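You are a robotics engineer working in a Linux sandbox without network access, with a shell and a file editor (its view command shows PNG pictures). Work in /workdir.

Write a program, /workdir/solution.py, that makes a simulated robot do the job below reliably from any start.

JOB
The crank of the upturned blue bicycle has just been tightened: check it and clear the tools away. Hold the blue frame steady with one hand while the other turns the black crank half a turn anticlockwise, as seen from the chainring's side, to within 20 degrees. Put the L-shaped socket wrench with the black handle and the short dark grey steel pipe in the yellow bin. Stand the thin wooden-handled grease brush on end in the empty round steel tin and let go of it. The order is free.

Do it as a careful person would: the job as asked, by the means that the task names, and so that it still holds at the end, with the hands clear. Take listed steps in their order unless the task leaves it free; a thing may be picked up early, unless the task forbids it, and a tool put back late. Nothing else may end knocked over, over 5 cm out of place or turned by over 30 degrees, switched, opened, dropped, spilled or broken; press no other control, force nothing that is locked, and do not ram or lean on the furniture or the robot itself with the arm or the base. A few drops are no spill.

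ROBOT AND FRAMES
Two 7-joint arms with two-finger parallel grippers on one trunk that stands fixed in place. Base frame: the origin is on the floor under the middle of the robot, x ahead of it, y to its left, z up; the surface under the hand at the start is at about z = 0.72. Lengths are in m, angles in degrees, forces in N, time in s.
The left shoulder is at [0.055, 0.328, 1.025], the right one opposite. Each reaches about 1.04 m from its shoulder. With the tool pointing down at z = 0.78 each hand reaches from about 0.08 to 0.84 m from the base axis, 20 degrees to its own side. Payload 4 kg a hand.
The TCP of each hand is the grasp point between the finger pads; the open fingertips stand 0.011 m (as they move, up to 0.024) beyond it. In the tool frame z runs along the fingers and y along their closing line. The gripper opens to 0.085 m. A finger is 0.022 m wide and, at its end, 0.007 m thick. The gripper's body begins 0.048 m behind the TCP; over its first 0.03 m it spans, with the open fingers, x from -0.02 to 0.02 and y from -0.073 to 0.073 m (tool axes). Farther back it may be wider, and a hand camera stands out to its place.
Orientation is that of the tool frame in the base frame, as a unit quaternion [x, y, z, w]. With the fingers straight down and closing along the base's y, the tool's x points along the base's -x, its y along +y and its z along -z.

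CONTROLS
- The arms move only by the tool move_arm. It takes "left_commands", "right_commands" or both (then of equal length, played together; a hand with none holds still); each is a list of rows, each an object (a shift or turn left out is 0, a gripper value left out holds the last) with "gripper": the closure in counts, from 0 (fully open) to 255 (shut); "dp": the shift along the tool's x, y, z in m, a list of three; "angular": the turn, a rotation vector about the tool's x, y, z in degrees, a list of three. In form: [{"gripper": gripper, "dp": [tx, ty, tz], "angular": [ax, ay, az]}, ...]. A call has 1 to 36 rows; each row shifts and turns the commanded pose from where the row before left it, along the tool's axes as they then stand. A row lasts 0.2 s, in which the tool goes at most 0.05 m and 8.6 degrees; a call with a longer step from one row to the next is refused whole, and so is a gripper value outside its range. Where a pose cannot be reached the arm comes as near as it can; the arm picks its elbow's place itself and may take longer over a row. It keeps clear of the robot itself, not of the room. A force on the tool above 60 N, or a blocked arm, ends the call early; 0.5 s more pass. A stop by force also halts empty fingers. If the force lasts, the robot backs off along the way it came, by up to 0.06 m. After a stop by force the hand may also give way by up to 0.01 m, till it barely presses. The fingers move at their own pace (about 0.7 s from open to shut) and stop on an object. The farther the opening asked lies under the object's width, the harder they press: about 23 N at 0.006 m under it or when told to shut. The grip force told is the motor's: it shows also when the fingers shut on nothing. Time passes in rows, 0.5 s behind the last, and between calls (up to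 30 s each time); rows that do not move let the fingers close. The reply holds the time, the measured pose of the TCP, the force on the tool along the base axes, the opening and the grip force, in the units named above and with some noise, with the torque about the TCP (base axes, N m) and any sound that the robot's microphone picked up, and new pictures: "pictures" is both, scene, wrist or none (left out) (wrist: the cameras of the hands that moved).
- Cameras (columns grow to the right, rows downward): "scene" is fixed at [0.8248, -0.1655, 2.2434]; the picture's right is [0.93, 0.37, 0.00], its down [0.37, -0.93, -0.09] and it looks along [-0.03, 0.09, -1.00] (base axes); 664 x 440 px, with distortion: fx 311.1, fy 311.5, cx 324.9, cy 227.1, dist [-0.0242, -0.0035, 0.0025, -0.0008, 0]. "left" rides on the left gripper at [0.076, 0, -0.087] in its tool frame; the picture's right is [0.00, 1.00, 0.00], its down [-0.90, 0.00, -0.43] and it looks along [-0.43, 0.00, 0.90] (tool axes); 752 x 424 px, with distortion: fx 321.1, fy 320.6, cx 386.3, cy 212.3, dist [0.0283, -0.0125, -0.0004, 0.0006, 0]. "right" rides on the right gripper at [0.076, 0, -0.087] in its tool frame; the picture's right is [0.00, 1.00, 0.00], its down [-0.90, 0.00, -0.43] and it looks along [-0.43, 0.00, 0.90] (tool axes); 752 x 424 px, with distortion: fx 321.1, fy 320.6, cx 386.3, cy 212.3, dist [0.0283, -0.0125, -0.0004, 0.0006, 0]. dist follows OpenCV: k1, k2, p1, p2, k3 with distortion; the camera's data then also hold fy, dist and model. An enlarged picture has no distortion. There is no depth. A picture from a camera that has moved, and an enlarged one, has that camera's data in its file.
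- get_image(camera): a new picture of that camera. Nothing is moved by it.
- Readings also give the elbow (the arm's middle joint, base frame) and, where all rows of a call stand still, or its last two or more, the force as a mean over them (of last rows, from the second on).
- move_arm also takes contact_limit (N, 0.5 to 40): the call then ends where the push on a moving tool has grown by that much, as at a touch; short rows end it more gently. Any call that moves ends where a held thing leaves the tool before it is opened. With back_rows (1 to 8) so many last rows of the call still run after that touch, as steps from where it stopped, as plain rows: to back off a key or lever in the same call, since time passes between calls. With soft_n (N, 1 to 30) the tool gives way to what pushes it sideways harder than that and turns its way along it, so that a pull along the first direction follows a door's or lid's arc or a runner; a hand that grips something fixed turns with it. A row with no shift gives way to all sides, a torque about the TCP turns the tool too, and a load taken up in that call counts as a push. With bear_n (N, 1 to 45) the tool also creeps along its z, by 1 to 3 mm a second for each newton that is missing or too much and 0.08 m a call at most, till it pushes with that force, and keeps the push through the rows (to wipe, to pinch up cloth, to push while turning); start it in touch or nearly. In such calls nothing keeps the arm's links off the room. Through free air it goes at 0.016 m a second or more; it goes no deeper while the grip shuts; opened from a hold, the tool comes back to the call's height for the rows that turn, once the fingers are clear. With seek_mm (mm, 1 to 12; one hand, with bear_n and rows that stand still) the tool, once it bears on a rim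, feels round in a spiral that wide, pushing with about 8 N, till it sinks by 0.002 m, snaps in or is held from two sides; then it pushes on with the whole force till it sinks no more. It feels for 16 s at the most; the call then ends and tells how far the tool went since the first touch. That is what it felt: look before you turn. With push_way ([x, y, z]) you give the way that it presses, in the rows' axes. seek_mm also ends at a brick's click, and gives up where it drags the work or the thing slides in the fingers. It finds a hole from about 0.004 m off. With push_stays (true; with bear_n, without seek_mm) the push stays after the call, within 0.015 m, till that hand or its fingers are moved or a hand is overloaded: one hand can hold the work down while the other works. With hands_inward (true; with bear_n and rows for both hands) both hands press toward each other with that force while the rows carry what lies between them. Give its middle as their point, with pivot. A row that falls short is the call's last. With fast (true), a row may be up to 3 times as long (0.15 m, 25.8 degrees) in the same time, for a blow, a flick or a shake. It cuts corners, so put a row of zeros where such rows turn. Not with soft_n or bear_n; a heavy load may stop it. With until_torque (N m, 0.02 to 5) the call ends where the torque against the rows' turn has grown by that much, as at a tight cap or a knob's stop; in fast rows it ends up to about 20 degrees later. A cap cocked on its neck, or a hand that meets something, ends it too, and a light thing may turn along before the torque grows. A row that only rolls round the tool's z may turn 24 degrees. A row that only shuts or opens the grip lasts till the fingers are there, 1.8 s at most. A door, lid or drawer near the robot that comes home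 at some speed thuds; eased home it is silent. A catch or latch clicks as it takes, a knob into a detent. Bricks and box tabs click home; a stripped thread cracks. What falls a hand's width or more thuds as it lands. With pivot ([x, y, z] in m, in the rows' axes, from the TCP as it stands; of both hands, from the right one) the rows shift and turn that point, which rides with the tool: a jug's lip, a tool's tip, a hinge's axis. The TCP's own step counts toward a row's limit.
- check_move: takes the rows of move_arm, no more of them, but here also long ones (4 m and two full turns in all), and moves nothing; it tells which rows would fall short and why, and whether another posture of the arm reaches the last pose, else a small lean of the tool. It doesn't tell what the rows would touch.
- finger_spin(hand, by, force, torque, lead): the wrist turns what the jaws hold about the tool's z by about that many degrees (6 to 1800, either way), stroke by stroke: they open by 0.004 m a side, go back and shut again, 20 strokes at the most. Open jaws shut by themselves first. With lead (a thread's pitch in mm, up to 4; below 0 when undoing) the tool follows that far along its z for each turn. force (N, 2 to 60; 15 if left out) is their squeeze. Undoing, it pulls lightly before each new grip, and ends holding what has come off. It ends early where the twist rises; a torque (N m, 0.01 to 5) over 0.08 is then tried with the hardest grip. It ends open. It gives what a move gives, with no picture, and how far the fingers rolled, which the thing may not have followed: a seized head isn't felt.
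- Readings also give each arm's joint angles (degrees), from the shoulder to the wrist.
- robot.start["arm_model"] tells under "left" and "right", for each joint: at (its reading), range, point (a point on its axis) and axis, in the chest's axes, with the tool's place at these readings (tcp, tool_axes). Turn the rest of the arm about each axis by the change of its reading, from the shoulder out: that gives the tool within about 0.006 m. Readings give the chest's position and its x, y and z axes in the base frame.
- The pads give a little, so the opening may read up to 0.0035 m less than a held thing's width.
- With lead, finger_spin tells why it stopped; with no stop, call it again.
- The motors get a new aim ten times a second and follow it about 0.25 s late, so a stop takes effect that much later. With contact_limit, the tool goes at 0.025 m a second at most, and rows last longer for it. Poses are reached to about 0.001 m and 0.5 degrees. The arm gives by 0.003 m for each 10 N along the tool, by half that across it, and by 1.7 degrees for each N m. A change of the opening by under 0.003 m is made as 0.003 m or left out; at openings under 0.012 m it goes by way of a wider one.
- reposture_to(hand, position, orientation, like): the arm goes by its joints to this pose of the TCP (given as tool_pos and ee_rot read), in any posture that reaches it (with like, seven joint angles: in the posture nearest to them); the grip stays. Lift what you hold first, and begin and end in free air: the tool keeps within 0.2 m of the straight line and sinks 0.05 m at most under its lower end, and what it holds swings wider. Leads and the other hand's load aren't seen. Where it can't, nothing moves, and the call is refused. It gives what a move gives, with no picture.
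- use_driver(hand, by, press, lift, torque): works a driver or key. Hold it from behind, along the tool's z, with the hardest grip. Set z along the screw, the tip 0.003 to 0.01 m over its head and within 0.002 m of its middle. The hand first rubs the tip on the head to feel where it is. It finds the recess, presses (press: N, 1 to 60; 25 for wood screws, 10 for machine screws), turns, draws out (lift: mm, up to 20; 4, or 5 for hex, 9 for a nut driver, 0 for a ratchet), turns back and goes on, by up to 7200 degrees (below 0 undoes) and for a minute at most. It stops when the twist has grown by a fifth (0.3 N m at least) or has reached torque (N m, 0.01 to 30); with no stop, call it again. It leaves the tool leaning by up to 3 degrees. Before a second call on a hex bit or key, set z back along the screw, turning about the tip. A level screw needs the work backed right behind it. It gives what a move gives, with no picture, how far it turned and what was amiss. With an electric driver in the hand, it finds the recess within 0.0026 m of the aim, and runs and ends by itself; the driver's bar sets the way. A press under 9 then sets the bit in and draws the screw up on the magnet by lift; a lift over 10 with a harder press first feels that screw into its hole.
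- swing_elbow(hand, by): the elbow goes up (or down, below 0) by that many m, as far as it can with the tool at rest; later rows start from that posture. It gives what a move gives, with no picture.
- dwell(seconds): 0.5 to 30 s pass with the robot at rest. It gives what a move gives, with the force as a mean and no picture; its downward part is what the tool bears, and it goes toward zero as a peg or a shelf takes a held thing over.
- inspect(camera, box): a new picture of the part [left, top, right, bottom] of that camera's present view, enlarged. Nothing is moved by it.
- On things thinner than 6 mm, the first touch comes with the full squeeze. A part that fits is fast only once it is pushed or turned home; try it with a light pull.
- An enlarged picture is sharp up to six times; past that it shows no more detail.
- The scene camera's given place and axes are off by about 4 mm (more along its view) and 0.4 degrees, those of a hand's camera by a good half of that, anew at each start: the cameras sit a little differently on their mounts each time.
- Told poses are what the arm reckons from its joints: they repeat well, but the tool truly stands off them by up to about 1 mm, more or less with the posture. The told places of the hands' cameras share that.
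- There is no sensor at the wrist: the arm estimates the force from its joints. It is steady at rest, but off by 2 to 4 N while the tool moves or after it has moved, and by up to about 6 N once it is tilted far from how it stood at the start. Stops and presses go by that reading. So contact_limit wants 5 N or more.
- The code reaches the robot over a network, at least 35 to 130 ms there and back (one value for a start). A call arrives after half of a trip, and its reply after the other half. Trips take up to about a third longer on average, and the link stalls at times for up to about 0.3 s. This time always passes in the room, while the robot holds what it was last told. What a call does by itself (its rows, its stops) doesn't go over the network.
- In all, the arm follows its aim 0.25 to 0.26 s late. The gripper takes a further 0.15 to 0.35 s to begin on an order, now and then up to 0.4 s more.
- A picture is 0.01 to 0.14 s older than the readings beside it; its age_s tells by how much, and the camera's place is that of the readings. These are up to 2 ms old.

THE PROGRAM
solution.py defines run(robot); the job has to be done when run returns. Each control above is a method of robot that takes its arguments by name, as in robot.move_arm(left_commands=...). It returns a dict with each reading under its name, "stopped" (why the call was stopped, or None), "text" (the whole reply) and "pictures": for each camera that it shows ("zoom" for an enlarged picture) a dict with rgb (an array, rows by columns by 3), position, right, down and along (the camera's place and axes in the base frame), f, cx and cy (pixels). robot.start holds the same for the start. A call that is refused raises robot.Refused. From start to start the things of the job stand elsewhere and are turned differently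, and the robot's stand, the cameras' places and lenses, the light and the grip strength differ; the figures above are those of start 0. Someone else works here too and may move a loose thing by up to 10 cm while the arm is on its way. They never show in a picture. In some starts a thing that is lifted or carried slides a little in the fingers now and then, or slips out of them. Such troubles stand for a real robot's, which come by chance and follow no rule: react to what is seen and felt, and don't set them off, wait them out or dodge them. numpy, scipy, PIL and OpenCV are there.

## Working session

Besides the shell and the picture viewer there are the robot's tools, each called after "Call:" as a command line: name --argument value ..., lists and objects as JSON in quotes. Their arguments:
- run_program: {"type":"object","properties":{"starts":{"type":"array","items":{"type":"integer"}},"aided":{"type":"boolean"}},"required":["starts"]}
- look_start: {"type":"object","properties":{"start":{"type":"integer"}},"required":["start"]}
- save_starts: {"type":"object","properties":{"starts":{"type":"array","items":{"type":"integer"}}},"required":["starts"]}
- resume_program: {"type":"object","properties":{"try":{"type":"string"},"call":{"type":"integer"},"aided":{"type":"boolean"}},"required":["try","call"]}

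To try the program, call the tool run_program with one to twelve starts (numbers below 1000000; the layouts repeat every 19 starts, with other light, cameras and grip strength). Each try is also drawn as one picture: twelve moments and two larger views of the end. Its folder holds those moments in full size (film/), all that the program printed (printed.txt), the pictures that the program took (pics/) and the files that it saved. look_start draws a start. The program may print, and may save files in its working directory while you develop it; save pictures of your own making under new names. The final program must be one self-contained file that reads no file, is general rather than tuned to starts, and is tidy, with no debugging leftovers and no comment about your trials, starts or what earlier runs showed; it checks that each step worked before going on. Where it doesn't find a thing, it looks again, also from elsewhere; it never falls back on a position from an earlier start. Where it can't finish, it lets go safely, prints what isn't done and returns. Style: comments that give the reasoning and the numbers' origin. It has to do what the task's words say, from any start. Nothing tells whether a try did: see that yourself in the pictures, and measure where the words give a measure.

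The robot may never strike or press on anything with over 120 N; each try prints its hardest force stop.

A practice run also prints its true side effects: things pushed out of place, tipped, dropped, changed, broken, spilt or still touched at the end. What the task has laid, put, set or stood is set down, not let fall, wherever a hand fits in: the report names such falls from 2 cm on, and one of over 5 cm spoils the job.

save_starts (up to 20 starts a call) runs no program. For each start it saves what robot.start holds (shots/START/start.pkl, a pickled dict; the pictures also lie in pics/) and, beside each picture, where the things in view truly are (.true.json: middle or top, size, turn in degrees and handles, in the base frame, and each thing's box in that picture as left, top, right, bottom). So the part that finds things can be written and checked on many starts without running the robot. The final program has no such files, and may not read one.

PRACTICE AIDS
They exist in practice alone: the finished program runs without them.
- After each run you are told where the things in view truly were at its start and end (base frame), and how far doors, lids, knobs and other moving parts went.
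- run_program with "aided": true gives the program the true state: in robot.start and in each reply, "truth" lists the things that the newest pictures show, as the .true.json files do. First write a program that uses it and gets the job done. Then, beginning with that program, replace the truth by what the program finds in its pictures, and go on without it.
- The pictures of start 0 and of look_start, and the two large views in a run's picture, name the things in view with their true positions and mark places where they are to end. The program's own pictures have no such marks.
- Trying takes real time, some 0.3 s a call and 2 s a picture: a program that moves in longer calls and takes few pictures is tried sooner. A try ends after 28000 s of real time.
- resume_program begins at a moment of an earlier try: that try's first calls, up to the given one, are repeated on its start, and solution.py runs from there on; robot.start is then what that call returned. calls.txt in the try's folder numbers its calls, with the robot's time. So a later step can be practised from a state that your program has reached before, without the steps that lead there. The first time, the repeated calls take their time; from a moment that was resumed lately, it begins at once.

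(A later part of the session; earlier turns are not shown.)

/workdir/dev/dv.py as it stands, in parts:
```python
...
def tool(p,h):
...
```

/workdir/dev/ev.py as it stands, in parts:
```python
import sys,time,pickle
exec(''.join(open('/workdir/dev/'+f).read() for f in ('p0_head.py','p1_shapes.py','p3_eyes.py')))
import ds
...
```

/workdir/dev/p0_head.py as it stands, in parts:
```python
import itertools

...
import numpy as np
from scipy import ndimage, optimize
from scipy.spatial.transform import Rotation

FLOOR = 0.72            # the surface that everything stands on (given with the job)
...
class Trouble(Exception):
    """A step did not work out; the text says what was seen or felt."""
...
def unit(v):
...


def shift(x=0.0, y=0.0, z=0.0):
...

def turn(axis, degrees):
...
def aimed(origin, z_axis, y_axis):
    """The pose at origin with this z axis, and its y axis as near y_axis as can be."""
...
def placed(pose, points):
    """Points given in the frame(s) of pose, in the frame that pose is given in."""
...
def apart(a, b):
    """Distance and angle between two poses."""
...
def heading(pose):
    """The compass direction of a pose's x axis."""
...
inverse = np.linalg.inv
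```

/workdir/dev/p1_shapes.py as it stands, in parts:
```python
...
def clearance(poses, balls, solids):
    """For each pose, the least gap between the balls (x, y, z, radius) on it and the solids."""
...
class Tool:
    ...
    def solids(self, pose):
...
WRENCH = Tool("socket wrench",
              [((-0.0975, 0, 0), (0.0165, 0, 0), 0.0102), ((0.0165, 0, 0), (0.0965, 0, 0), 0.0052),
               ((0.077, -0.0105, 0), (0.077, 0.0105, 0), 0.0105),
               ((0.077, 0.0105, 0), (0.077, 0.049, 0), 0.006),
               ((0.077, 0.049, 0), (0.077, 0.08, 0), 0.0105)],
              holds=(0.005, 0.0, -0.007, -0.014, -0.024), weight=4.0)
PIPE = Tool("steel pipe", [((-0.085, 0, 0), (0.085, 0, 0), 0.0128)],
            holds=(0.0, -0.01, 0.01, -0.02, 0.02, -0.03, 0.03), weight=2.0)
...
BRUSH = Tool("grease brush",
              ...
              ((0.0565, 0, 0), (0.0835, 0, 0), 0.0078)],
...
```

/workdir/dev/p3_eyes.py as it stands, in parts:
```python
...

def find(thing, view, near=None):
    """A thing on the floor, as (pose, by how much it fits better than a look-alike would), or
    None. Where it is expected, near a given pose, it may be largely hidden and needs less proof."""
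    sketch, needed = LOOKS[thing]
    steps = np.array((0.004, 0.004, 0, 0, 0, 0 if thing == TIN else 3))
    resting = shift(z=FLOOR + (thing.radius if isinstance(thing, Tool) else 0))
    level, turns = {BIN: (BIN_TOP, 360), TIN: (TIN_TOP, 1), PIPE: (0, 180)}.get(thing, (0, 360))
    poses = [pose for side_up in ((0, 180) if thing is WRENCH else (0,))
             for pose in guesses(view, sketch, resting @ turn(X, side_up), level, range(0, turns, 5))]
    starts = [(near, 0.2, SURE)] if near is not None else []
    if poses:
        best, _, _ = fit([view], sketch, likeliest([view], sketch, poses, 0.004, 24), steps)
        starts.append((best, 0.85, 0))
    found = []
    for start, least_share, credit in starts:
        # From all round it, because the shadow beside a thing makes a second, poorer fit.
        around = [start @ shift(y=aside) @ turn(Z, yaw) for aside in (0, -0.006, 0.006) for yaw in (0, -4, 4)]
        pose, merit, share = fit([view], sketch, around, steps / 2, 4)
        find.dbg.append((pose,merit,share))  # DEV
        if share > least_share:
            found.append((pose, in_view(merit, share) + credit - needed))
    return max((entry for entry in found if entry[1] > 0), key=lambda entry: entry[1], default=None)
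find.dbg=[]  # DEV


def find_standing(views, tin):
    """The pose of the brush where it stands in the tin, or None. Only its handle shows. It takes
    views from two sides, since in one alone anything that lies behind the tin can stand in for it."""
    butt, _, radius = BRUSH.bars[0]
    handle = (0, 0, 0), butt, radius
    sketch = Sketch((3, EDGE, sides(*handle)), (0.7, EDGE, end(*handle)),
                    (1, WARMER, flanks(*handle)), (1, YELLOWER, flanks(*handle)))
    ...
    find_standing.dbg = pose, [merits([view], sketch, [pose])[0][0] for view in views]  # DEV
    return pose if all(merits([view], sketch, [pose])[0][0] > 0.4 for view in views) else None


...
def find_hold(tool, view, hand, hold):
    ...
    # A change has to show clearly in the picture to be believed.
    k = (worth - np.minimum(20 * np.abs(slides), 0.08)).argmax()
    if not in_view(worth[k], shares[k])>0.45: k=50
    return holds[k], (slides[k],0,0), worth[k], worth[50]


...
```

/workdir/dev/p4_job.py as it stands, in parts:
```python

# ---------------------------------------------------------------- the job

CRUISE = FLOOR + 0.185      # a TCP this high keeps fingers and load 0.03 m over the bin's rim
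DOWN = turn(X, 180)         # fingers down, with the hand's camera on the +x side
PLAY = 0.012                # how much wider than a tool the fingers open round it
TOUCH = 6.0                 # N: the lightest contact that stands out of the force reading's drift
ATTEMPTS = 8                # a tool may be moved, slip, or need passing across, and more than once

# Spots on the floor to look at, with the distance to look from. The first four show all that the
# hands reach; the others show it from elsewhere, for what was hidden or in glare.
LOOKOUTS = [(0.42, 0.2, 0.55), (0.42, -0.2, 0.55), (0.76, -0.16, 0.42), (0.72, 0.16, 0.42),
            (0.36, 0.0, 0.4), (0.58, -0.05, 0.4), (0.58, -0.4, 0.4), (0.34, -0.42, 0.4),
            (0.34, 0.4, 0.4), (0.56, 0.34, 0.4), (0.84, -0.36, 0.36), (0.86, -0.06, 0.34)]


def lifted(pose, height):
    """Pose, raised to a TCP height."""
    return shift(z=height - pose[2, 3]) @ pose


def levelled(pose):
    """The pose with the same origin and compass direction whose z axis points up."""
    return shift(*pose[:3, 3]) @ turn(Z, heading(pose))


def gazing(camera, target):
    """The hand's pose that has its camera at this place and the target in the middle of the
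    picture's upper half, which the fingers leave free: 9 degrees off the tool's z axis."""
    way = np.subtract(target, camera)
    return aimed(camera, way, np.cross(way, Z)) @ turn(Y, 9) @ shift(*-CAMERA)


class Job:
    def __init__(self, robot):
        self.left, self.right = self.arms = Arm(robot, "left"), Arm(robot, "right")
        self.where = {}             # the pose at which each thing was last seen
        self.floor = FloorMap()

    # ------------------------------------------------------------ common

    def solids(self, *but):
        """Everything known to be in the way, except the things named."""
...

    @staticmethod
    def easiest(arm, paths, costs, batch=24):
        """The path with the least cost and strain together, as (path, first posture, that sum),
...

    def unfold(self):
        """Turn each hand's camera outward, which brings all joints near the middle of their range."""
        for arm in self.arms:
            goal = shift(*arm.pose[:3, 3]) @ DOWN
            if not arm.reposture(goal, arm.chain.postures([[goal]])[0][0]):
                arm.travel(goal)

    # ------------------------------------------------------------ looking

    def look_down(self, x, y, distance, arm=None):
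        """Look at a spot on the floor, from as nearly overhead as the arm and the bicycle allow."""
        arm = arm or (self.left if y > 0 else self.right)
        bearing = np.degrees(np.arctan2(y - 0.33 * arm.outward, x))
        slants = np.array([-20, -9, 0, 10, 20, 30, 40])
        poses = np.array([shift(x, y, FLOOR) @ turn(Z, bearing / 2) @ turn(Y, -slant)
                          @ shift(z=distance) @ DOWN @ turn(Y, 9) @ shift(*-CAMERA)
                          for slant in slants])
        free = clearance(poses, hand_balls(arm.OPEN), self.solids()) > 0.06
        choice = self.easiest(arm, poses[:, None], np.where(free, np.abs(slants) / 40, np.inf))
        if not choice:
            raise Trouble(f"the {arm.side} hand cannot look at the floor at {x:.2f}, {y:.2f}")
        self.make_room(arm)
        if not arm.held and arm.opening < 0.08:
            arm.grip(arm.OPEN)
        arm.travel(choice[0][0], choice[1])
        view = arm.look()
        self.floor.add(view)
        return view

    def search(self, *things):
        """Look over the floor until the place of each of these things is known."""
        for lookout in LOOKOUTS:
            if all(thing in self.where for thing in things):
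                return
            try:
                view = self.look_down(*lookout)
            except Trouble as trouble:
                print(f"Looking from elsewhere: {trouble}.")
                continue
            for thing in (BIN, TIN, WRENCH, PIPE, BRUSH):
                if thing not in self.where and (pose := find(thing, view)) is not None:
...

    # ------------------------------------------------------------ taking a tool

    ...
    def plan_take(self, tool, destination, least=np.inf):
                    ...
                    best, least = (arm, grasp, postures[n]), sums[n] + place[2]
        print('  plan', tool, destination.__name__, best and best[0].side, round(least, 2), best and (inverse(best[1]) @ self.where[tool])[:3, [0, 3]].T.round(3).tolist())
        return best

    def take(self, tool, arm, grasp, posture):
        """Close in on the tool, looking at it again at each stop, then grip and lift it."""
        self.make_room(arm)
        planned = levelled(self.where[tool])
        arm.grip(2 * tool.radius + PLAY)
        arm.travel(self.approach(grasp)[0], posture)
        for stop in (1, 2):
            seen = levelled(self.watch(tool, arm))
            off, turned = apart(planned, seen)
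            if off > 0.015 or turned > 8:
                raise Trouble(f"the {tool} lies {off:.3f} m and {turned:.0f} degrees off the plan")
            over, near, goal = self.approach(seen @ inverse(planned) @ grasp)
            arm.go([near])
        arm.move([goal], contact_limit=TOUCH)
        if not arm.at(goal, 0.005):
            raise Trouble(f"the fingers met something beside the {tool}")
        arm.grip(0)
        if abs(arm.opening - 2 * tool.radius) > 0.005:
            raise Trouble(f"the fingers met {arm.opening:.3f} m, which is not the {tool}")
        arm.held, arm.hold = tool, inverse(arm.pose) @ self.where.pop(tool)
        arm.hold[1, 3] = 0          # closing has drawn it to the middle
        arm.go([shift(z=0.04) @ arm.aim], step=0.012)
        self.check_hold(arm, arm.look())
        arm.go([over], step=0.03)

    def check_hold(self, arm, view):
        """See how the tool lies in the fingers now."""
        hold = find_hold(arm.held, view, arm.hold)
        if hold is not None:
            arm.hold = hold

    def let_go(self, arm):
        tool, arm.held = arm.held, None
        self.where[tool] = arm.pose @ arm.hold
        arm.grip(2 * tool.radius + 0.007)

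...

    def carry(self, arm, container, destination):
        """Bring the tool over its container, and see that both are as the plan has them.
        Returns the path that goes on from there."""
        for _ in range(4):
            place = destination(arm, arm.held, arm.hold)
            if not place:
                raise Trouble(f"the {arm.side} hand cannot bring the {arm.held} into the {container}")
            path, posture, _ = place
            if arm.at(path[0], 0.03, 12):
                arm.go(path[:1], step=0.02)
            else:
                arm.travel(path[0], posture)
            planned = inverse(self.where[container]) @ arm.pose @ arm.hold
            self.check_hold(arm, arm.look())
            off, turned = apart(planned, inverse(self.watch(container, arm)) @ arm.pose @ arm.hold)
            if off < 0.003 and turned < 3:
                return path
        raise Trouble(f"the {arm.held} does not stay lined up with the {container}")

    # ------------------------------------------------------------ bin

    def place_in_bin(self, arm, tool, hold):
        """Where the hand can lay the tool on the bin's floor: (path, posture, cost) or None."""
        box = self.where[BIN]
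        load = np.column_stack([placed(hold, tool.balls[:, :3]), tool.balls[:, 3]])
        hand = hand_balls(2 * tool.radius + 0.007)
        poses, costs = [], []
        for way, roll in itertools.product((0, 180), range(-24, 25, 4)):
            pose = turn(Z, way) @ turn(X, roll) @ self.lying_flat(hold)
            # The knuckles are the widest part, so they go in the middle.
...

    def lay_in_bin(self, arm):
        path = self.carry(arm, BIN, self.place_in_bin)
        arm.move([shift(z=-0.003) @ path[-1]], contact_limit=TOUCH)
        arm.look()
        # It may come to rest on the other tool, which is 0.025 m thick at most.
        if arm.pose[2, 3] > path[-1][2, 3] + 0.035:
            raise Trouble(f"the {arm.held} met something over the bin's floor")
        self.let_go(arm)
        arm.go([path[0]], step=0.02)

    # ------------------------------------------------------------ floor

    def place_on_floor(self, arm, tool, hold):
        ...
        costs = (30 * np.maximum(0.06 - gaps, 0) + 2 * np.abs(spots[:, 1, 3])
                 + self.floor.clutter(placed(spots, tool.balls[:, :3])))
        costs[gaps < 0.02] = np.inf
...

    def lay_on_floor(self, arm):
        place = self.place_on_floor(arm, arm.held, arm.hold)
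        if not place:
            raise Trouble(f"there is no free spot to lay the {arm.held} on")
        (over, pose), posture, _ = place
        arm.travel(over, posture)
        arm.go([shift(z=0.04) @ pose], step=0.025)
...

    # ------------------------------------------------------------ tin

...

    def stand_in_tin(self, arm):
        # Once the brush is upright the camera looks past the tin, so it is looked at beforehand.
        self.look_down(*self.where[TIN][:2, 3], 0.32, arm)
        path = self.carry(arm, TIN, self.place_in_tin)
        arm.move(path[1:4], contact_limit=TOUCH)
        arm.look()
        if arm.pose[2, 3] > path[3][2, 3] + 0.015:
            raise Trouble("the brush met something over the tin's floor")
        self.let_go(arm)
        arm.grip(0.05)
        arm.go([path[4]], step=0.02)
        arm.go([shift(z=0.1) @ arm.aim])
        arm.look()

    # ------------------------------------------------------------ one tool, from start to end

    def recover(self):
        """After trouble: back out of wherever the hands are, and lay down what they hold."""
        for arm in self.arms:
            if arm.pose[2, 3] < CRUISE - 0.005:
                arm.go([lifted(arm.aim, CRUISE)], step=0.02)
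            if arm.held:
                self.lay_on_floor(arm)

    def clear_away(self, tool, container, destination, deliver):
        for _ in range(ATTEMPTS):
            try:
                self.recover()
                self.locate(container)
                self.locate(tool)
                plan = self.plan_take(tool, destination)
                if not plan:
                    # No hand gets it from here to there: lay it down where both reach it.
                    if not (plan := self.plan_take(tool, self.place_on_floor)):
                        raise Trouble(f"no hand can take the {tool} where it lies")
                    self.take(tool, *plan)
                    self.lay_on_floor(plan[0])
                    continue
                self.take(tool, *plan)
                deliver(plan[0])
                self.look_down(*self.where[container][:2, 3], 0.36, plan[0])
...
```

```bash
cd /workdir/dev; python3 - <<'E'
s=open('p3_eyes.py').read()
s=s.replace("[0][0] > 0.4 for view in views)","[0][0] > 0.48 for view in views)")
s=s.replace('''    k = (worth - np.minimum(20 * np.abs(slides), 0.08)).argmax()
    if not in_view(worth[k], shares[k])>0.45: k=50
    return holds[k], (slides[k],0,0), worth[k], worth[50]
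''','''    best = (worth - np.minimum(20 * np.abs(slides), 0.08)).argmax()
    print('  hold', tool, slides[best].round(3), worth[best].round(2), worth[50].round(2))  # DEV
    return holds[best] if in_view(worth[best], shares[best]) > 0.45 else hold
''')
open('p3_eyes.py','w').write(s)

s=open('p4_job_v2.py').read()
def part(a,b): return s[s.index(a):s.index(b)]
head='''
# ---------------------------------------------------------------- the job

CRUISE = FLOOR + 0.185      # a TCP this high keeps fingers and load 0.03 m over the bin's rim
DOWN = turn(X, 180)         # fingers down, with the hand's camera on the +x side
PLAY = 0.012                # how much wider than a tool the fingers open round it
TOUCH = 6.0                 # N: the lightest contact that stands out of the force reading's drift
ROUNDS = 10                 # a tool may be moved, slip, or need passing across, and more than once
# From a camera that looks along -z to its hand. What lies on that line shows in the middle of the
# part of the picture that the fingers leave free: 15 degrees off the tool's z axis.
GAZE = turn(Y, 15) @ shift(*-CAMERA)

# Spots on the floor to look at, with the distance to look from. The first four show all that the
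# hands reach; the others show it from elsewhere, for what was hidden or in glare.
LOOKOUTS = [(0.42, 0.22, 0.55), (0.42, -0.2, 0.55), (0.78, -0.16, 0.42), (0.72, 0.16, 0.42),
            (0.36, 0.0, 0.4), (0.58, -0.05, 0.4), (0.58, -0.4, 0.4), (0.34, -0.42, 0.4),
            (0.34, 0.4, 0.45), (0.56, 0.34, 0.45), (0.84, -0.36, 0.36), (0.86, -0.06, 0.34)]


def lifted(pose, height):
    """Pose, raised to a TCP height."""
    return shift(z=height - pose[2, 3]) @ pose


def levelled(pose):
    """The pose with the same origin and compass direction whose z axis points up."""
    return shift(*pose[:3, 3]) @ turn(Z, heading(pose))


def gazing(camera, target):
    """The hand's pose that has its camera at this place, upright and aimed at the target."""
    way = np.subtract(target, camera)
    return aimed(camera, way, np.cross(way, Z)) @ GAZE


class Job:
    def __init__(self, robot):
        self.left, self.right = self.arms = Arm(robot, "left"), Arm(robot, "right")
        self.where = {}             # the pose at which each thing has been seen
        self.presumed = {}          # where to look first for a thing that was let go, or has strayed
        self.floor = FloorMap()
        self.crank_goal = None      # the angle half a turn on from the first one seen
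        self.last_grasp = None

    # ------------------------------------------------------------ common

    @property
    def holder(self):
        return next((arm for arm in self.arms if arm.held), None)

'''
common=part('    def solids(self, *but)','    def unfold(self)')
body='''    def unfold(self):
        """Turn each hand's camera outward, which brings all joints near the middle of their range."""
        for arm in self.arms:
            goal = shift(*arm.pose[:3, 3]) @ DOWN
            if not arm.reposture(goal, arm.chain.postures([[goal]])[0][0]):
                arm.travel(goal)
        return True

    # ------------------------------------------------------------ looking

    def look_down(self, x, y, distance):
        """A view of a spot on the floor, from as nearly overhead as the arm and the bicycle allow,
        or None. A hand with a load does the looking itself."""
        arm = self.holder or (self.left if y > 0 else self.right)
        bearing = np.degrees(np.arctan2(y - 0.33 * arm.outward, x))
        slants = np.array([-20, -9, 0, 10, 20, 30, 40])
        poses = np.array([shift(x, y, FLOOR) @ turn(Z, bearing / 2) @ turn(Y, -slant)
                          @ shift(z=distance) @ DOWN @ GAZE for slant in slants])
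        free = clearance(poses, hand_balls(arm.OPEN), self.solids()) > 0.06
        choice = self.easiest(arm, poses[:, None], np.where(free, np.abs(slants) / 40, np.inf))
        if not choice:
            return None
        self.make_room(arm)
        if not arm.held and arm.opening < 0.08:
            arm.grip(arm.OPEN)
        arm.travel(choice[0][0], choice[1])
        view = arm.look()
        self.floor.add(view)
        return view

    def search(self, *things):
        """Look until the place of each of these things is known: first where it is presumed, then
        all over the floor. A doubtful find is taken only if no lookout shows a better one."""
        spots = [(pose[0, 3], pose[1, 3] + aside, 0.5) for aside in (0, 0.12, -0.12)
                 for thing, pose in self.presumed.items() if thing in things]
        doubtful = {}
        for lookout in spots + LOOKOUTS:
            missing = [thing for thing in things if thing not in self.where]
            if not missing:
                break
            view = self.look_down(*lookout)
            for thing in missing if view else ():
                pose, margin = find(thing, view, self.presumed.get(thing))
                if margin > SURE:
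                    self.where[thing] = pose
                elif margin > doubtful.get(thing, (None, 0))[1]:
                    doubtful[thing] = pose, margin
        for thing in things:
            self.presumed.pop(thing, None)
            if thing in doubtful:
                self.where.setdefault(thing, doubtful[thing][0])

    def survey(self):
        """Find everything before anything is moved, so that each is known as an obstacle, too."""
        self.search(BIN, TIN, WRENCH, PIPE, BRUSH)
        return True

    def locate(self, thing):
        self.search(thing)
        if thing not in self.where:
            raise Trouble(f"the {thing} is nowhere to be seen")

    def doubt(self, thing):
        self.presumed[thing] = self.where.pop(thing)

    def confirm(self, thing, view):
        """Take a thing's place anew from this view. Returns whether it shows the thing."""
        pose, margin = find(thing, view, self.where[thing])
        if margin > SURE:
            self.where[thing] = pose
        return margin > SURE

    def watch(self, tool, arm):
        """Look at a tool from where the hand is, until two pictures agree. Returns its pose."""
        for _ in range(5):
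            before = self.where[tool]
            if not self.confirm(tool, arm.look()):
                self.doubt(tool)
                raise Trouble(f"the {tool} is no longer where it was")
            off, turned = apart(before, self.where[tool])
            if off < 0.004 and turned < 3:
                return self.where[tool]
        raise Trouble(f"the {tool} does not come to rest")

    # ------------------------------------------------------------ crank

    def find_bike(self):
        """Both hands look ahead; the two pictures together give the frame's place."""
        for x, y, z in ((0.5, 0.25, 1.42), (0.56, 0.2, 1.3)):
            views = []
            for arm in self.arms:
                arm.travel(gazing((x, y * arm.outward, z), (1.0, 0.1 * arm.outward, 1.18)))
                views.append(arm.look())
            if (pose := find_frame(views)) is not None:
                self.where[BIKE] = pose
                return
        raise Trouble("the blue frame is nowhere to be seen")

    def read_crank(self):
        """Look at the chainring from two places; this also sets the frame's place exactly.
        Returns the crank's angle, anticlockwise from the rear."""
        for places in (((0.17, -0.31, 0.03), (0.0, -0.33, 0.04)),
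                       ((0.12, -0.3, -0.08), (0.02, -0.3, 0.12))):
            views = []
            for place in places:
                camera, spindle = placed(self.where[BIKE], [place, (0, -CRANK_OUT, 0)])
                self.right.travel(gazing(camera, spindle))
                views.append(self.right.look())
            if seen := find_crank(views, self.where[BIKE]):
                self.where[BIKE], angle = seen
                return angle
        del self.where[BIKE]
        raise Trouble("the crank cannot be made out")

    @contextlib.contextmanager
    def frame_held(self):
        """The left hand grips the down tube, far enough from the spindle to leave the other hand
        its circle. Whatever happens, it lets go and withdraws at the end."""
        arm, (a, b, radius) = self.left, DOWN_TUBE
        tube = unit(np.subtract(b, a))
        grips = [self.where[BIKE] @ aimed(a + 0.2 * tube + 0.005 * Y, Y, way * np.cross(tube, Y))
                 for way in (1, -1)]
        choice = self.easiest(arm, [[grip @ shift(z=-back) for back in (0.22, 0.15, 0.07, 0.0)]
                                    for grip in grips], [0, 0])
        if not choice:
            raise Trouble("the frame is out of reach")
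        path, posture, _ = choice
        arm.travel(path[0], posture)
        try:
            arm.go(path[1:3])
            arm.go(path[3:], contact_limit=10)
            arm.grip(0)
            if abs(arm.opening - 2 * radius) > 0.012:
                raise Trouble(f"the fingers met {arm.opening:.3f} m, which is not the down tube")
            yield
        finally:
            arm.grip(arm.OPEN)
            arm.move(path[:1])

    def swing_crank(self, begin, end):
        """Take the crank arm with the right hand and carry it from one angle to another."""
        arm, bike = self.right, self.where[BIKE]

        def away(pose):
            """Back along the fingers, then straight out from the bicycle's side."""
            return [pose @ shift(z=-0.05), *[shift(*-out * bike[:3, 1]) @ pose for out in (0.1, 0.16)]]

        # The fingers go just outside the chainring. Leaning outward by 18 degrees, the hand has
        # its wrist on the spindle's axis, so the arm stays nearly still while the hand rolls.
        lean = np.radians(18)
        grips = [aimed((RING_RADIUS + 0.027, -CRANK_OUT, 0), np.cos(lean) * Y + np.sin(lean) * X, way * Z)
                 for way in (1, -1)]
        angles = np.linspace(begin, end, 2 + int(abs(end - begin) / 12))
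        arcs = [[bike @ turn(Y, -angle) @ grip for angle in angles] for grip in grips]
        choice = self.easiest(arm, [away(arc[0])[::-1] + arc + away(arc[-1]) for arc in arcs], [0, 0])
        if not choice:
            raise Trouble("the crank's circle is out of reach")
        path, posture, _ = choice
        arm.grip(0.05)
        arm.travel(path[0], posture)
        try:
            arm.go(path[1:3])
            arm.go(path[3:4], contact_limit=10)
            arm.grip(0)
            if not 0.012 < arm.opening < 0.028:
                raise Trouble(f"the fingers met {arm.opening:.3f} m, which is not the crank arm")
            if stopped := arm.move(path[4:-3], angle=4.1):          # 20 degrees a second
                raise Trouble(f"the crank did not turn freely ({stopped})")
        finally:
            arm.grip(0.05)
            arm.move(away(arm.aim))
            arm.grip(arm.OPEN)

    def turn_crank(self):
        """Look at the crank and turn it by what is missing. Returns whether nothing was missing."""
        if BIKE not in self.where:
            self.find_bike()
        angle = self.read_crank()
        if self.crank_goal is None:
            self.crank_goal = angle + 180
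        missing = (self.crank_goal - angle + 90) % 360 - 90
        print('  crank', angle, missing, self.where[BIKE][:3, 3].round(3), round(heading(self.where[BIKE]), 1))  # DEV
        if abs(missing) < 10:               # half of the 20 degrees allowed
            return True
        with self.frame_held():
            self.swing_crank(angle, angle + missing)
        return False

'''
take=part('    # ------------------------------------------------------------ taking a tool','    def take(self')
take=take.replace(".T.round(3).tolist())\n",".T.round(3).tolist())  # DEV\n")
take+='''    def take(self, tool, arm, grasp, posture):
        """Close in on the tool, looking at it again at each stop, then grip and lift it."""
        self.make_room(arm)
        planned = self.where[tool]
        arm.grip(2 * tool.radius + PLAY)
        arm.travel(self.approach(grasp)[0], posture)
        for _ in range(2):
            seen = self.watch(tool, arm)
            off, turned = apart(planned, seen)
            if off > 0.015 or turned > 8:
                raise Trouble(f"the {tool} lies {off:.3f} m and {turned:.0f} degrees off the plan")
            over, near, goal = self.approach(seen @ inverse(planned) @ grasp)
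            arm.go([near])
        self.doubt(tool)            # from here on it may be pushed
        arm.move([goal], contact_limit=TOUCH)
        if not arm.at(goal, 0.005):
            raise Trouble(f"the fingers met something beside the {tool}")
        arm.grip(0)
        if abs(arm.opening - 2 * tool.radius) > 0.005:
            met = arm.opening
            arm.grip(max(met, 2 * tool.radius) + 0.007)
            raise Trouble(f"the fingers met {met:.3f} m, which is not the {tool}")
        arm.held, arm.hold = tool, inverse(arm.pose) @ self.presumed.pop(tool)
        arm.hold[1, 3] = 0          # closing has drawn it to the middle
        self.last_grasp = goal
        arm.go([shift(z=0.04) @ arm.aim], step=0.012)
        arm.look()
        arm.go([over], step=0.03)

    def let_go(self, arm):
        tool, arm.held = arm.held, None
        self.presumed[tool] = arm.pose @ arm.hold
        arm.grip(2 * tool.radius + 0.007)

'''+part('    @staticmethod\n    def lying_flat','    def carry(')+'''    def carry(self, arm, container, destination):
        """Bring the tool over its container, and see that both are as the plan has them.
        Returns the path that goes on from there."""
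        sought = False
        for _ in range(5):
            self.locate(container)
            place = destination(arm, arm.held, arm.hold)
            if not place:
                raise Trouble(f"the {arm.side} hand cannot bring the {arm.held} into the {container}")
            path, posture, _ = place
            if arm.at(path[0], 0.03, 12):
                arm.go(path[:1], step=0.02)
            else:
                arm.travel(path[0], posture)
            planned = inverse(self.where[container]) @ path[0] @ arm.hold
            view = arm.look()
            # Little of the bin shows from this close, and in glare too little. If that is not
            # enough, it is sought from above once, in case it has been moved.
            if container == BIN and not self.confirm(BIN, view) and not sought:
                self.doubt(BIN)
                sought = True
                continue
            off, turned = apart(planned, inverse(self.where[container]) @ path[0] @ arm.hold)
            print('  carry', round(off, 4), round(turned, 1))  # DEV
            if off < 0.0025 and turned < 1.5:
                return path
        raise Trouble(f"the {arm.held} does not stay lined up with the {container}")

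'''
binp=part('    # ------------------------------------------------------------ bin','    def lay_in_bin')+'''    def lay_in_bin(self, arm):
        path = self.carry(arm, BIN, self.place_in_bin)
        arm.move([shift(z=-0.003) @ path[-1]], contact_limit=TOUCH)
        # It may come to rest on the other tool, which is 0.025 m thick at most.
        if arm.pose[2, 3] > path[-1][2, 3] + 0.035:
            self.doubt(BIN)
            raise Trouble(f"the {arm.held} met something over the bin's floor")
        self.let_go(arm)
        arm.go([path[0]], step=0.02)

'''
floor=part('    # ------------------------------------------------------------ floor','    # ------------------------------------------------------------ tin')
floor=floor.replace("self.floor.clutter(","5 * self.floor.crowding(")
floor=floor.replace('''        place = self.place_on_floor(arm, arm.held, arm.hold)
        if not place:
            raise Trouble(f"there is no free spot to lay the {arm.held} on")
        (over, pose), posture, _ = place
''','''        """Lay the tool on a free spot or, failing that, back where it was taken from."""
        back = [lifted(self.last_grasp, CRUISE), self.last_grasp], None, 0
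        (over, pose), posture, _ = self.place_on_floor(arm, arm.held, arm.hold) or back
''')
tin=part('    # ------------------------------------------------------------ tin','    def stand_in_tin')+'''    def stand_in_tin(self, arm):
        # Once the brush is upright the camera looks past the tin, so it is looked at beforehand.
        view = self.look_down(*self.where[TIN][:2, 3], 0.32)
        if view and not self.confirm(TIN, view):
            self.doubt(TIN)
        path = self.carry(arm, TIN, self.place_in_tin)
        arm.move(path[1:4], contact_limit=TOUCH)
        if arm.pose[2, 3] > path[3][2, 3] + 0.015:
            self.doubt(TIN)
            raise Trouble("the brush met something over the tin's floor")
        self.let_go(arm)
        self.left.tallest = self.right.tallest = np.ptp(BRUSH.balls[:, 0]) + 2 * BRUSH.radius
        arm.grip(0.05)
        arm.go([path[4]], step=0.02)
        arm.go([shift(z=0.1) @ arm.aim])

    def brush_stands(self):
        """Look at the tin from two sides. Returns whether the brush is seen to stand in it."""
        x, y = self.where[TIN][:2, 3]
        spots = [(x, y + 0.17), (x, y - 0.17), (x + 0.15, y)]
        views = []
        for view in filter(None, (self.look_down(*spot, 0.45) for spot in spots)):
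            self.confirm(TIN, view)
            for other in views:
                if (pose := find_standing([other, view], self.where[TIN])) is not None:
                    self.where[BRUSH] = pose
                    return True
            views.append(view)
        return False

    # ------------------------------------------------------------ one step, from start to end

    def is_home(self, tool, container):
        """Look for the tool. Returns whether it is in its container already."""
        if tool is BRUSH:
            last = self.presumed.get(BRUSH)
            if last is not None and apart(last, self.where[TIN])[0] < 0.2 and self.brush_stands():
                return True
            self.locate(BRUSH)
            return False
        self.locate(tool)
        inside = placed(inverse(self.where[container]) @ self.where[tool], tool.balls[:, :3])
        return (np.abs(inside[:, :2]) < BIN_HALF).all()

    def clear_away(self, tool, container):
        """Look for the tool and put it in its container. Returns whether it was there already."""
        destination, deliver = ((self.place_in_bin, self.lay_in_bin) if container == BIN
                                else (self.place_in_tin, self.stand_in_tin))
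        self.locate(container)
        if self.is_home(tool, container):
            return True
        if not (plan := self.plan_take(tool, destination)):
            # No hand gets it from here to there: it is laid down where both reach it.
            plan, deliver = self.plan_take(tool, self.place_on_floor), self.lay_on_floor
        if not plan:
            self.doubt(tool)
            raise Trouble(f"no hand can take the {tool} where it lies")
        self.take(tool, *plan)
        deliver(plan[0])
        return False

    def recover(self):
        """Rise out of wherever the hands are, and lay down what they hold."""
        for arm in self.arms:
            if arm.pose[2, 3] < CRUISE - 0.005:
                arm.go([lifted(arm.aim, CRUISE)], step=0.02)
            if arm.held:
                self.lay_on_floor(arm)

    def withdraw(self):
        for arm in self.arms:
            self.rest(arm)
        return True

    def persist(self, step, *arguments):
        """Repeat a step until it sees its work done. Returns whether it came to that."""
        for _ in range(ROUNDS):
            try:
                self.recover()
                if step(*arguments):
                    return True
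            except Lost as lost:
                print(f"Looking again: {lost}.")
                self.presumed[lost.tool] = lost.place
            except Trouble as trouble:
                print(f"Looking again: {trouble}.")
        return False


def run(robot):
    robot = wrap(robot)  # DEV
    job = Job(robot)
    # The crank comes first, while the hands are empty. The standing brush is the easiest thing to
    # knock over, so it comes last.
    steps = {"unfolding the arms": (job.unfold,),
             "turning the crank by half a turn": (job.turn_crank,),
             "looking over the floor": (job.survey,),
             "putting the socket wrench in the bin": (job.clear_away, WRENCH, BIN),
             "putting the pipe in the bin": (job.clear_away, PIPE, BIN),
             "standing the brush in the tin": (job.clear_away, BRUSH, TIN),
             "taking the hands away": (job.withdraw,)}
    undone = [name for name, step in steps.items() if not job.persist(*step)]
    print("Not done: " + "; ".join(undone) + "." if undone else "Each step is seen to be done.")
'''
open('p4_job.py','w').write(head+common+body+take+binp+floor+tin)

s=open('p0_head.py').read()
if 'contextlib' not in s: s=s.replace("import itertools","import contextlib\nimport itertools").replace("from scipy import ndimage, optimize\n","")
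open('p0_head.py','w').write(s)

s=open('p3_eyes.py').read()
a=s.index('def find(thing'); b=s.index('def find_standing')
s=s[:a]+'''def find(thing, view, near=None):
    """The best pose for a thing on the floor, and by how much it fits better than a look-alike
    would. Near a pose where it is expected, it may be largely hidden and needs less proof."""
    sketch, needed = LOOKS[thing]
    steps = np.array((0.004, 0.004, 0, 0, 0, 0 if thing == TIN else 3))
    resting = shift(z=FLOOR + (thing.radius if isinstance(thing, Tool) else 0))
    level, turns = {BIN: (BIN_TOP, 360), TIN: (TIN_TOP, 1), PIPE: (0, 180)}.get(thing, (0, 360))
    poses = [pose for side_up in ((0, 180) if thing is WRENCH else (0,))
             for pose in guesses(view, sketch, resting @ turn(X, side_up), level, range(0, turns, 5))]
    starts = []
    if poses:
        best, _, _ = fit([view], sketch, likeliest([view], sketch, poses, 0.004, 24), steps)
        starts.append((best, 0.85, 0))
    if near is not None:
        lying = shift(*near[:2, 3]) @ turn(Z, heading(near)) @ resting
        starts.append((lying @ turn(X, 180 if near[2, 2] < 0 else 0), 0.2, SURE))
    found = [(None, -1)]
    for start, least_share, credit in starts:
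        # From all round it, because the shadow beside a thing makes a second, poorer fit.
        around = [start @ shift(y=aside) @ turn(Z, turns_by * steps[5])
                  for aside in (0, -0.006, 0.006) for turns_by in (0, -1.3, 1.3)]
        pose, merit, share = fit([view], sketch, around, steps / 2, 4)
        find.dbg.append((pose, merit, share))  # DEV
        if share > least_share:
            found.append((pose, in_view(merit, share) + credit - needed))
    print('  find', thing, *['| %s %d %.2f %.2f' % (p[:2, 3].round(4).tolist(), round(heading(p)), in_view(m, s), s) for p, m, s in find.dbg[-len(starts):]])  # DEV
    return max(found, key=lambda entry: entry[1])
find.dbg = []  # DEV


'''+s[b:]
open('p3_eyes.py','w').write(s)
E
cat > shim.py <<'E'
import builtins as _b, pickle as _p, sys as _s, time as _t
_log=open('log.txt','w',buffering=1)
def print(*a):
    _b.print(*a,file=_log)
    if not str(a[0]).startswith(' '): _b.print(*a)
class Wrap:
    def __init__(s,r): s.r=r; s.start=r.start; s.Refused=r.Refused; s.n=0; s.v=0; s.last=r.start
    def __getattr__(s,name):
        def f(**kw):
            try: L=getattr(s.r,name)(**kw)
            except s.r.Refused as e:
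                print('   #refused',name,e); raise
            s.n+=1
            if name=='get_image':
                s.v+=1; fr=_s._getframe(1); arm=fr.f_locals['self']; fr=fr.f_back; tag=fr.f_code.co_name+'<'+fr.f_back.f_code.co_name
                _p.dump(dict(pic=L['pictures'][arm.side],truth={t['name']:t for t in L.get('truth',[])},hand=arm.pose,opening=arm.opening,side=arm.side,tag=tag,held=str(arm.held) if arm.held else None,hold=arm.hold,offset=arm.offset),open('v%03d.pkl'%s.v,'wb'))
                print('  view',s.v,tag,'cpu %.0f'%_t.process_time())
            if 'time_s' in L and 'left_tool_pos' in L:
                s.last=L
                h=kw.get('hand') or ('left' if 'left_commands' in kw else 'right')
                rows=kw.get(h+'_commands',[])
                print('   #%d t=%.0f %s %s n=%d%s'%(s.n,L['time_s'],name[:4],h[0],len(rows),' cl' if 'contact_limit' in kw else ''),L[h+'_tool_pos'],'q',' '.join('%d'%round(a) for a in L[h+'_joint angles']),'F',L[h+'_force'],'o',L[h+'_opening'],L[h+'_grip_force'],L['stopped'] or '',*[(k,L[k]) for k in L if 'sound' in k or 'short' in k or 'hear' in k])
            return L
        return f
def wrap(r): return Wrap(r)
E
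cat > build.sh <<'E'
#!/bin/sh
cd /workdir
case $1 in
dev) cat dev/p0_head.py dev/p1_shapes.py dev/p3_eyes.py dev/p2_arm.py dev/shim.py dev/p4_job.py > solution.py;;
final) cat dev/p0_head.py dev/p1_shapes.py dev/p3_eyes.py dev/p2_arm.py dev/p4_job.py | grep -v '# DEV$' > solution.py;;
esac
E
sh build.sh dev; cd /tmp; python3 -c "
import runpy; runpy.run_path('/workdir/solution.py')"; python3 -m pyflakes /workdir/solution.py 2>&1 | head
```

```text
python3.13: No module named pyflakes
```

Call:
run_program --starts '[0,1]'

```text
start 0: the program ran to its end; ended at 351 s after 164 calls; force stops 0; side effects: none; picture: runs/016_start0/film.png
truly, at the start (base frame, m): bicycle frame middle [0.969, 0.11, 1.018], turned -90.0 degrees; crank middle [0.914, 0.061, 1.289], turned to -0.5 degrees (shut 0.0, open 360.0); socket wrench middle [0.753, -0.122, 0.73], turned -168.0 degrees; spares bin middle [0.363, 0.399, 0.782], turned -156.0 degrees; steel pipe middle [0.797, -0.184, 0.732], turned -157.0 degrees; grease brush middle [0.515, -0.037, 0.727], turned 100.0 degrees; open tin middle [0.406, -0.388, 0.757], turned 108.0 degrees
truly, at the end (base frame, m): bicycle frame middle [0.969, 0.11, 1.018], turned -90.0 degrees; crank middle [0.91, 0.083, 1.278], turned to 178.5 degrees (shut 0.0, open 360.0); socket wrench middle [0.357, 0.402, 0.734], turned -66.0 degrees; spares bin middle [0.364, 0.399, 0.782], turned -156.0 degrees; steel pipe middle [0.413, 0.417, 0.736], turned -67.0 degrees; grease brush middle [0.401, -0.422, 0.807], turned 84.0 degrees; open tin middle [0.406, -0.388, 0.757], turned 108.0 degrees; black bicycle middle [0.516, 0.876, 1.161], turned -90.0 degrees; pedal middle [0.363, -0.741, 0.73], turned -10.0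 degrees
truly, parts that move: crank turns from 0 (shut) to 360 (open) degrees: -0.5 at the start, -1.4 to 178.5 on the way, 178.5 at the end; chain turns from -100 (shut) to 100 (open) degrees: 8.6 at the start, 3.6 to 8.6 on the way, 3.6 at the end; chain turns from -100 (shut) to 100 (open) degrees: 4.4 at the start, 4.4 to 4.6 on the way, 4.6 at the end; chain turns from -100 (shut) to 100 (open) degrees: 8.6 at the start, 8.6 to 8.8 on the way, 8.8 at the end; rear derailleur turns from -14 (shut) to 14 (open) degrees: -0.4 at the start, -1 to -0.4 on the way, -1 at the end; chain turns from -100 (shut) to 100 (open) degrees: -7.9 at the start, -7.9 to -7.9 on the way, -7.9 at the end; chain turns from -100 (shut) to 100 (open) degrees: 13.7 at the start, 13.7 to 13.7 on the way, 13.7 at the end; chain turns from -100 (shut) to 100 (open) degrees: 3.9 at the start, 3.6 to 3.9 on the way, 3.6 at the end
Each step is seen to be done.

start 1: the program ran to its end; ended at 368 s after 168 calls; force stops 0; side effects: none; picture: runs/016_start1/film.png
truly, at the start (base frame, m): bicycle frame middle [0.969, 0.11, 1.018], turned -90.0 degrees; crank middle [0.914, 0.061, 1.289], turned to -0.5 degrees (shut 0.0, open 360.0); socket wrench middle [0.753, -0.122, 0.73], turned -168.0 degrees; spares bin middle [0.447, 0.428, 0.782], turned 165.0 degrees; steel pipe middle [0.797, -0.184, 0.732], turned -157.0 degrees; grease brush middle [0.496, -0.09, 0.727], turned -147.0 degrees; open tin middle [0.304, -0.306, 0.757], turned -25.0 degrees
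truly, at the end (base frame, m): bicycle frame middle [0.969, 0.11, 1.018], turned -90.0 degrees; crank middle [0.91, 0.083, 1.277], turned to 181.1 degrees (shut 0.0, open 360.0); socket wrench middle [0.436, 0.44, 0.734], turned -107.0 degrees; spares bin middle [0.447, 0.428, 0.782], turned 165.0 degrees; steel pipe middle [0.501, 0.43, 0.736], turned -105.0 degrees; grease brush middle [0.278, -0.33, 0.807], turned 30.0 degrees; open tin middle [0.303, -0.307, 0.757], turned -26.0 degrees; black bicycle middle [0.516, 0.876, 1.161], turned -90.0 degrees; pedal middle [0.363, -0.741, 0.73], turned -10.0 degrees
truly, parts that move: crank turns from 0 (shut) to 360 (open) degrees: -0.5 at the start, -1.4 to 181.1 on the way, 181.1 at the end; chain turns from -100 (shut) to 100 (open) degrees: 4.4 at the start, -9.1 to 4.6 on the way, -9.1 at the end; rear derailleur turns from -14 (shut) to 14 (open) degrees: -0.4 at the start, -1 to -0.4 on the way, -1 at the end; chain turns from -100 (shut) to 100 (open) degrees: 4.4 at the start, 4.4 to 4.6 on the way, 4.6 at the end; chain turns from -100 (shut) to 100 (open) degrees: -7.9 at the start, -7.9 to -7.9 on the way, -7.9 at the end; chain turns from -100 (shut) to 100 (open) degrees: 13.7 at the start, 13.7 to 13.7 on the way, 13.7 at the end; chain turns from -100 (shut) to 100 (open) degrees: 3.9 at the start, 3.6 to 3.9 on the way, 3.6 at the end; chain turns from -100 (shut) to 100 (open) degrees: 8.6 at the start, 8.6 to 8.8 on the way, 8.8 at the end
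Looking again: the grease brush is no longer where it was.
Each step is seen to be done.
```

```bash
cd /workdir/runs; grep -v '^   #' 016_start1/log.txt | cut -c1-170
```

```text
  view 1 find_bike<turn_crank cpu 1
  view 2 find_bike<turn_crank cpu 1
  view 3 read_crank<turn_crank cpu 4
  view 4 read_crank<turn_crank cpu 4
  crank 27.0 180.0 [0.956 0.081 1.284] -80.8
  view 5 read_crank<turn_crank cpu 4
  view 6 read_crank<turn_crank cpu 4
  crank 208.0 -1.0 [0.957 0.081 1.284] -80.9
  view 7 look_down<search cpu 5
  find yellow bin | [0.4497, 0.4271] 75 0.72 1.00
  find steel tin | [0.5968, 0.4782] 0 0.16 1.00
  find socket wrench | [0.1691, 0.3444] -93 0.40 0.85
  find steel pipe | [0.213, 0.5911] 93 0.38 0.42
  find grease brush | [0.5001, -0.0913] -147 0.67 1.00
  view 8 look_down<search cpu 8
  find steel tin | [0.3073, -0.3085] 0 0.63 1.00
  find socket wrench | [0.171, -0.3596] -94 0.40 0.77
  find steel pipe | [0.698, -0.4554] 146 0.45 0.43
  view 9 look_down<search cpu 10
  find socket wrench | [0.7614, -0.1543] 14 0.65 1.00
  find steel pipe | [0.7978, -0.1841] 23 0.56 1.00
  plan socket wrench place_in_bin right 4.06 [[0.899, 0.0, 0.438], [-0.005, 0.003, 0.019]]
  view 10 watch<take cpu 14
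  find socket wrench | [0.7608, -0.1542] 13 0.63 1.00 | [0.761, -0.1541] 13 0.63 1.00
  view 11 watch<take cpu 15
  find socket wrench | [0.7566, -0.1541] 13 0.70 0.88 | [0.7595, -0.1535] 13 0.73 0.88
  view 12 take<clear_away cpu 16
  hold socket wrench 0.001 0.78 0.67
  view 13 carry<lay_in_bin cpu 16
  hold socket wrench 0.0 0.76 0.76
  find yellow bin | [0.446, 0.4288] 74 0.73 0.30 | [0.4461, 0.4288] 74 0.73 0.30
  carry 0.0039 0.7
  view 14 carry<lay_in_bin cpu 17
  hold socket wrench 0.0 0.75 0.75
  find yellow bin | [0.4458, 0.4295] 74 0.72 0.31 | [0.4457, 0.4294] 74 0.72 0.31
  carry 0.0007 0.0
  view 15 look_down<search cpu 17
  find socket wrench | [0.4701, 0.4291] 73 0.70 1.00 | [0.4702, 0.4292] 73 0.70 1.00
  plan steel pipe place_in_bin right 4.57 [[0.899, 0.0, 0.438], [-0.0, 0.0, 0.016]]
  view 16 watch<take cpu 21
  find steel pipe | [0.7973, -0.1833] 23 0.67 1.00 | [0.7973, -0.1833] 23 0.67 1.00
  view 17 watch<take cpu 21
  find steel pipe | [0.7967, -0.1822] 23 0.75 0.94 | [0.7966, -0.1822] 23 0.75 0.94
  view 18 take<clear_away cpu 22
  hold steel pipe -0.001 0.45 0.33
  view 19 carry<lay_in_bin cpu 22
  hold steel pipe 0.001 0.44 0.3
  find yellow bin | [0.4383, 0.4105] 75 0.68 0.38 | [0.4464, 0.4325] 75 0.76 0.40
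  carry 0.0027 0.9
  view 20 carry<lay_in_bin cpu 23
  hold steel pipe 0.0 0.38 0.38
  find yellow bin | [0.4448, 0.433] 75 0.75 0.40 | [0.4447, 0.4329] 75 0.74 0.40
  carry 0.0017 0.0
  view 21 look_down<search cpu 24
  find steel pipe | [0.5058, 0.4359] 75 0.63 1.00 | [0.4869, 0.4334] 74 0.27 1.00
  plan grease brush place_in_tin left 0.77 [[0.927, 0.0, 0.375], [0.032, 0.0, 0.036]]
  view 22 watch<take cpu 25
  find grease brush | [0.4968, -0.09] -147 0.76 1.00 | [0.4968, -0.0899] -147 0.76 1.00
  view 23 watch<take cpu 26
  find grease brush | [0.5037, -0.0813] 33 0.62 0.91 | [0.4957, -0.0899] -138 0.46 0.73
  view 24 watch<take cpu 26
  find grease brush | [0.4673, -0.1029] 35 0.58 0.76 | [0.4963, -0.0776] 39 0.51 0.45
Looking again: the grease brush is no longer where it was.
  view 25 look_down<search cpu 27
  find grease brush | [0.4374, -0.1243] -147 0.66 1.00 | [0.4974, -0.085] 33 0.24 1.00
  plan grease brush place_in_tin left 0.34 [[0.866, 0.0, 0.5], [0.03, 0.0, 0.042]]
  view 26 watch<take cpu 28
  find grease brush | [0.4336, -0.1221] -148 0.70 1.00 | [0.4353, -0.1209] -149 0.70 1.00
  view 27 watch<take cpu 29
  find grease brush | [0.4319, -0.1233] -149 0.74 0.91 | [0.4319, -0.1233] -149 0.74 0.91
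  view 28 watch<take cpu 30
  find grease brush | [0.4321, -0.1239] -149 0.73 0.91 | [0.4308, -0.1249] -148 0.74 0.89
  view 29 take<clear_away cpu 31
  hold grease brush -0.001 0.63 0.59
  view 30 look_down<stand_in_tin cpu 31
  hold grease brush 0.0 0.59 0.59
  find steel tin | [0.3045, -0.3075] 0 0.57 0.73 | [0.3045, -0.3085] 0 0.57 0.72
  view 31 carry<stand_in_tin cpu 31
  hold grease brush 0.002 0.6 0.47
  carry 0.002 0.0
  view 32 look_down<<genexpr> cpu 31
  find steel tin | [0.306, -0.307] 0 0.46 1.00 | [0.306, -0.307] 0 0.46 1.00
  view 33 look_down<<genexpr> cpu 31
  find steel tin | [0.3018, -0.3128] 0 0.45 1.00 | [0.3018, -0.3125] 0 0.45 1.00
Each step is seen to be done.
```

View /workdir/runs/016_start1/film.png

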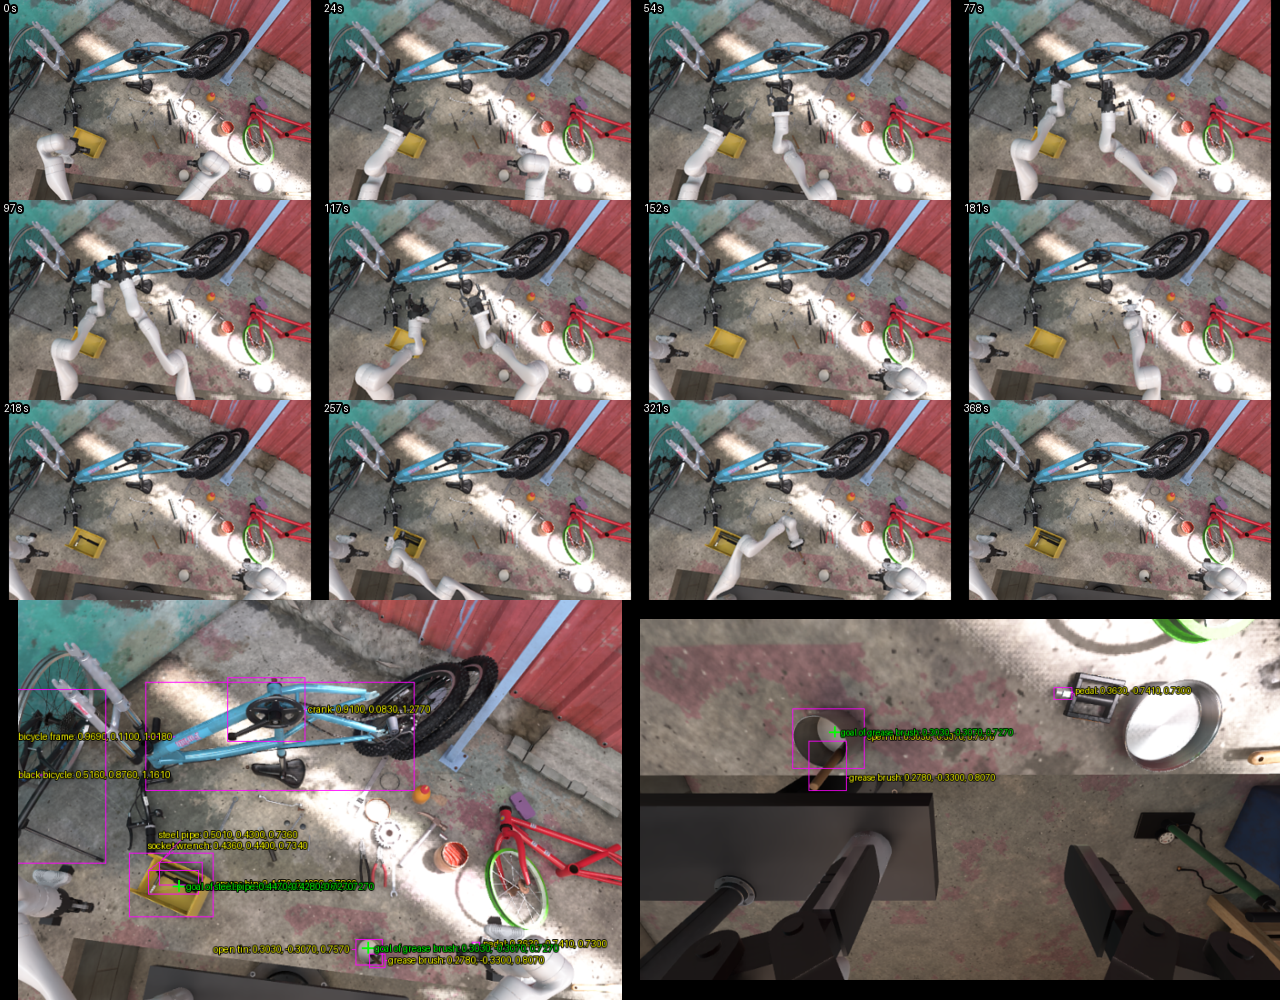

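```bash
cd /workdir/dev; cat > rep.py <<'E'
import sys,glob,re
for d in sorted(sum([glob.glob('/workdir/runs/%s_*'%a) for a in sys.argv[1:]],[])):
    L=open(d+'/log.txt').read().splitlines()
    views=sum(l.startswith('  view') for l in L)
    stops=[re.sub(r'.*?(#\d+ ).*?(\[.*?\]).*?F (\[.*?\]).*stopped in (row \d+) \(\w+ hand\): (.{30}).*',r'\1\2 \3 \4 \5',l) for l in L if l.startswith('   #') and 'stopped' in l]
    heard=[l.split()[0]+l[l.index("('heard"):] for l in L if "('heard" in l]
    cr=[l.split()[2] for l in L if l.startswith('  crank')]
    car=[l.split()[1] for l in L if l.startswith('  carry')]
    hold=[l.split()[-3] for l in L if l.startswith('  hold') and abs(float(l.split()[-3]))>0.003]
    print(d.split('/')[-1],'v',views,'cr',cr[1:],'carry',len(car),'hold',hold,stops,heard,[l for l in L if not l.startswith(' ') and not l.startswith('Each')],*[l for l in L if 'refused' in l])
E
```

```text
(no output)
```

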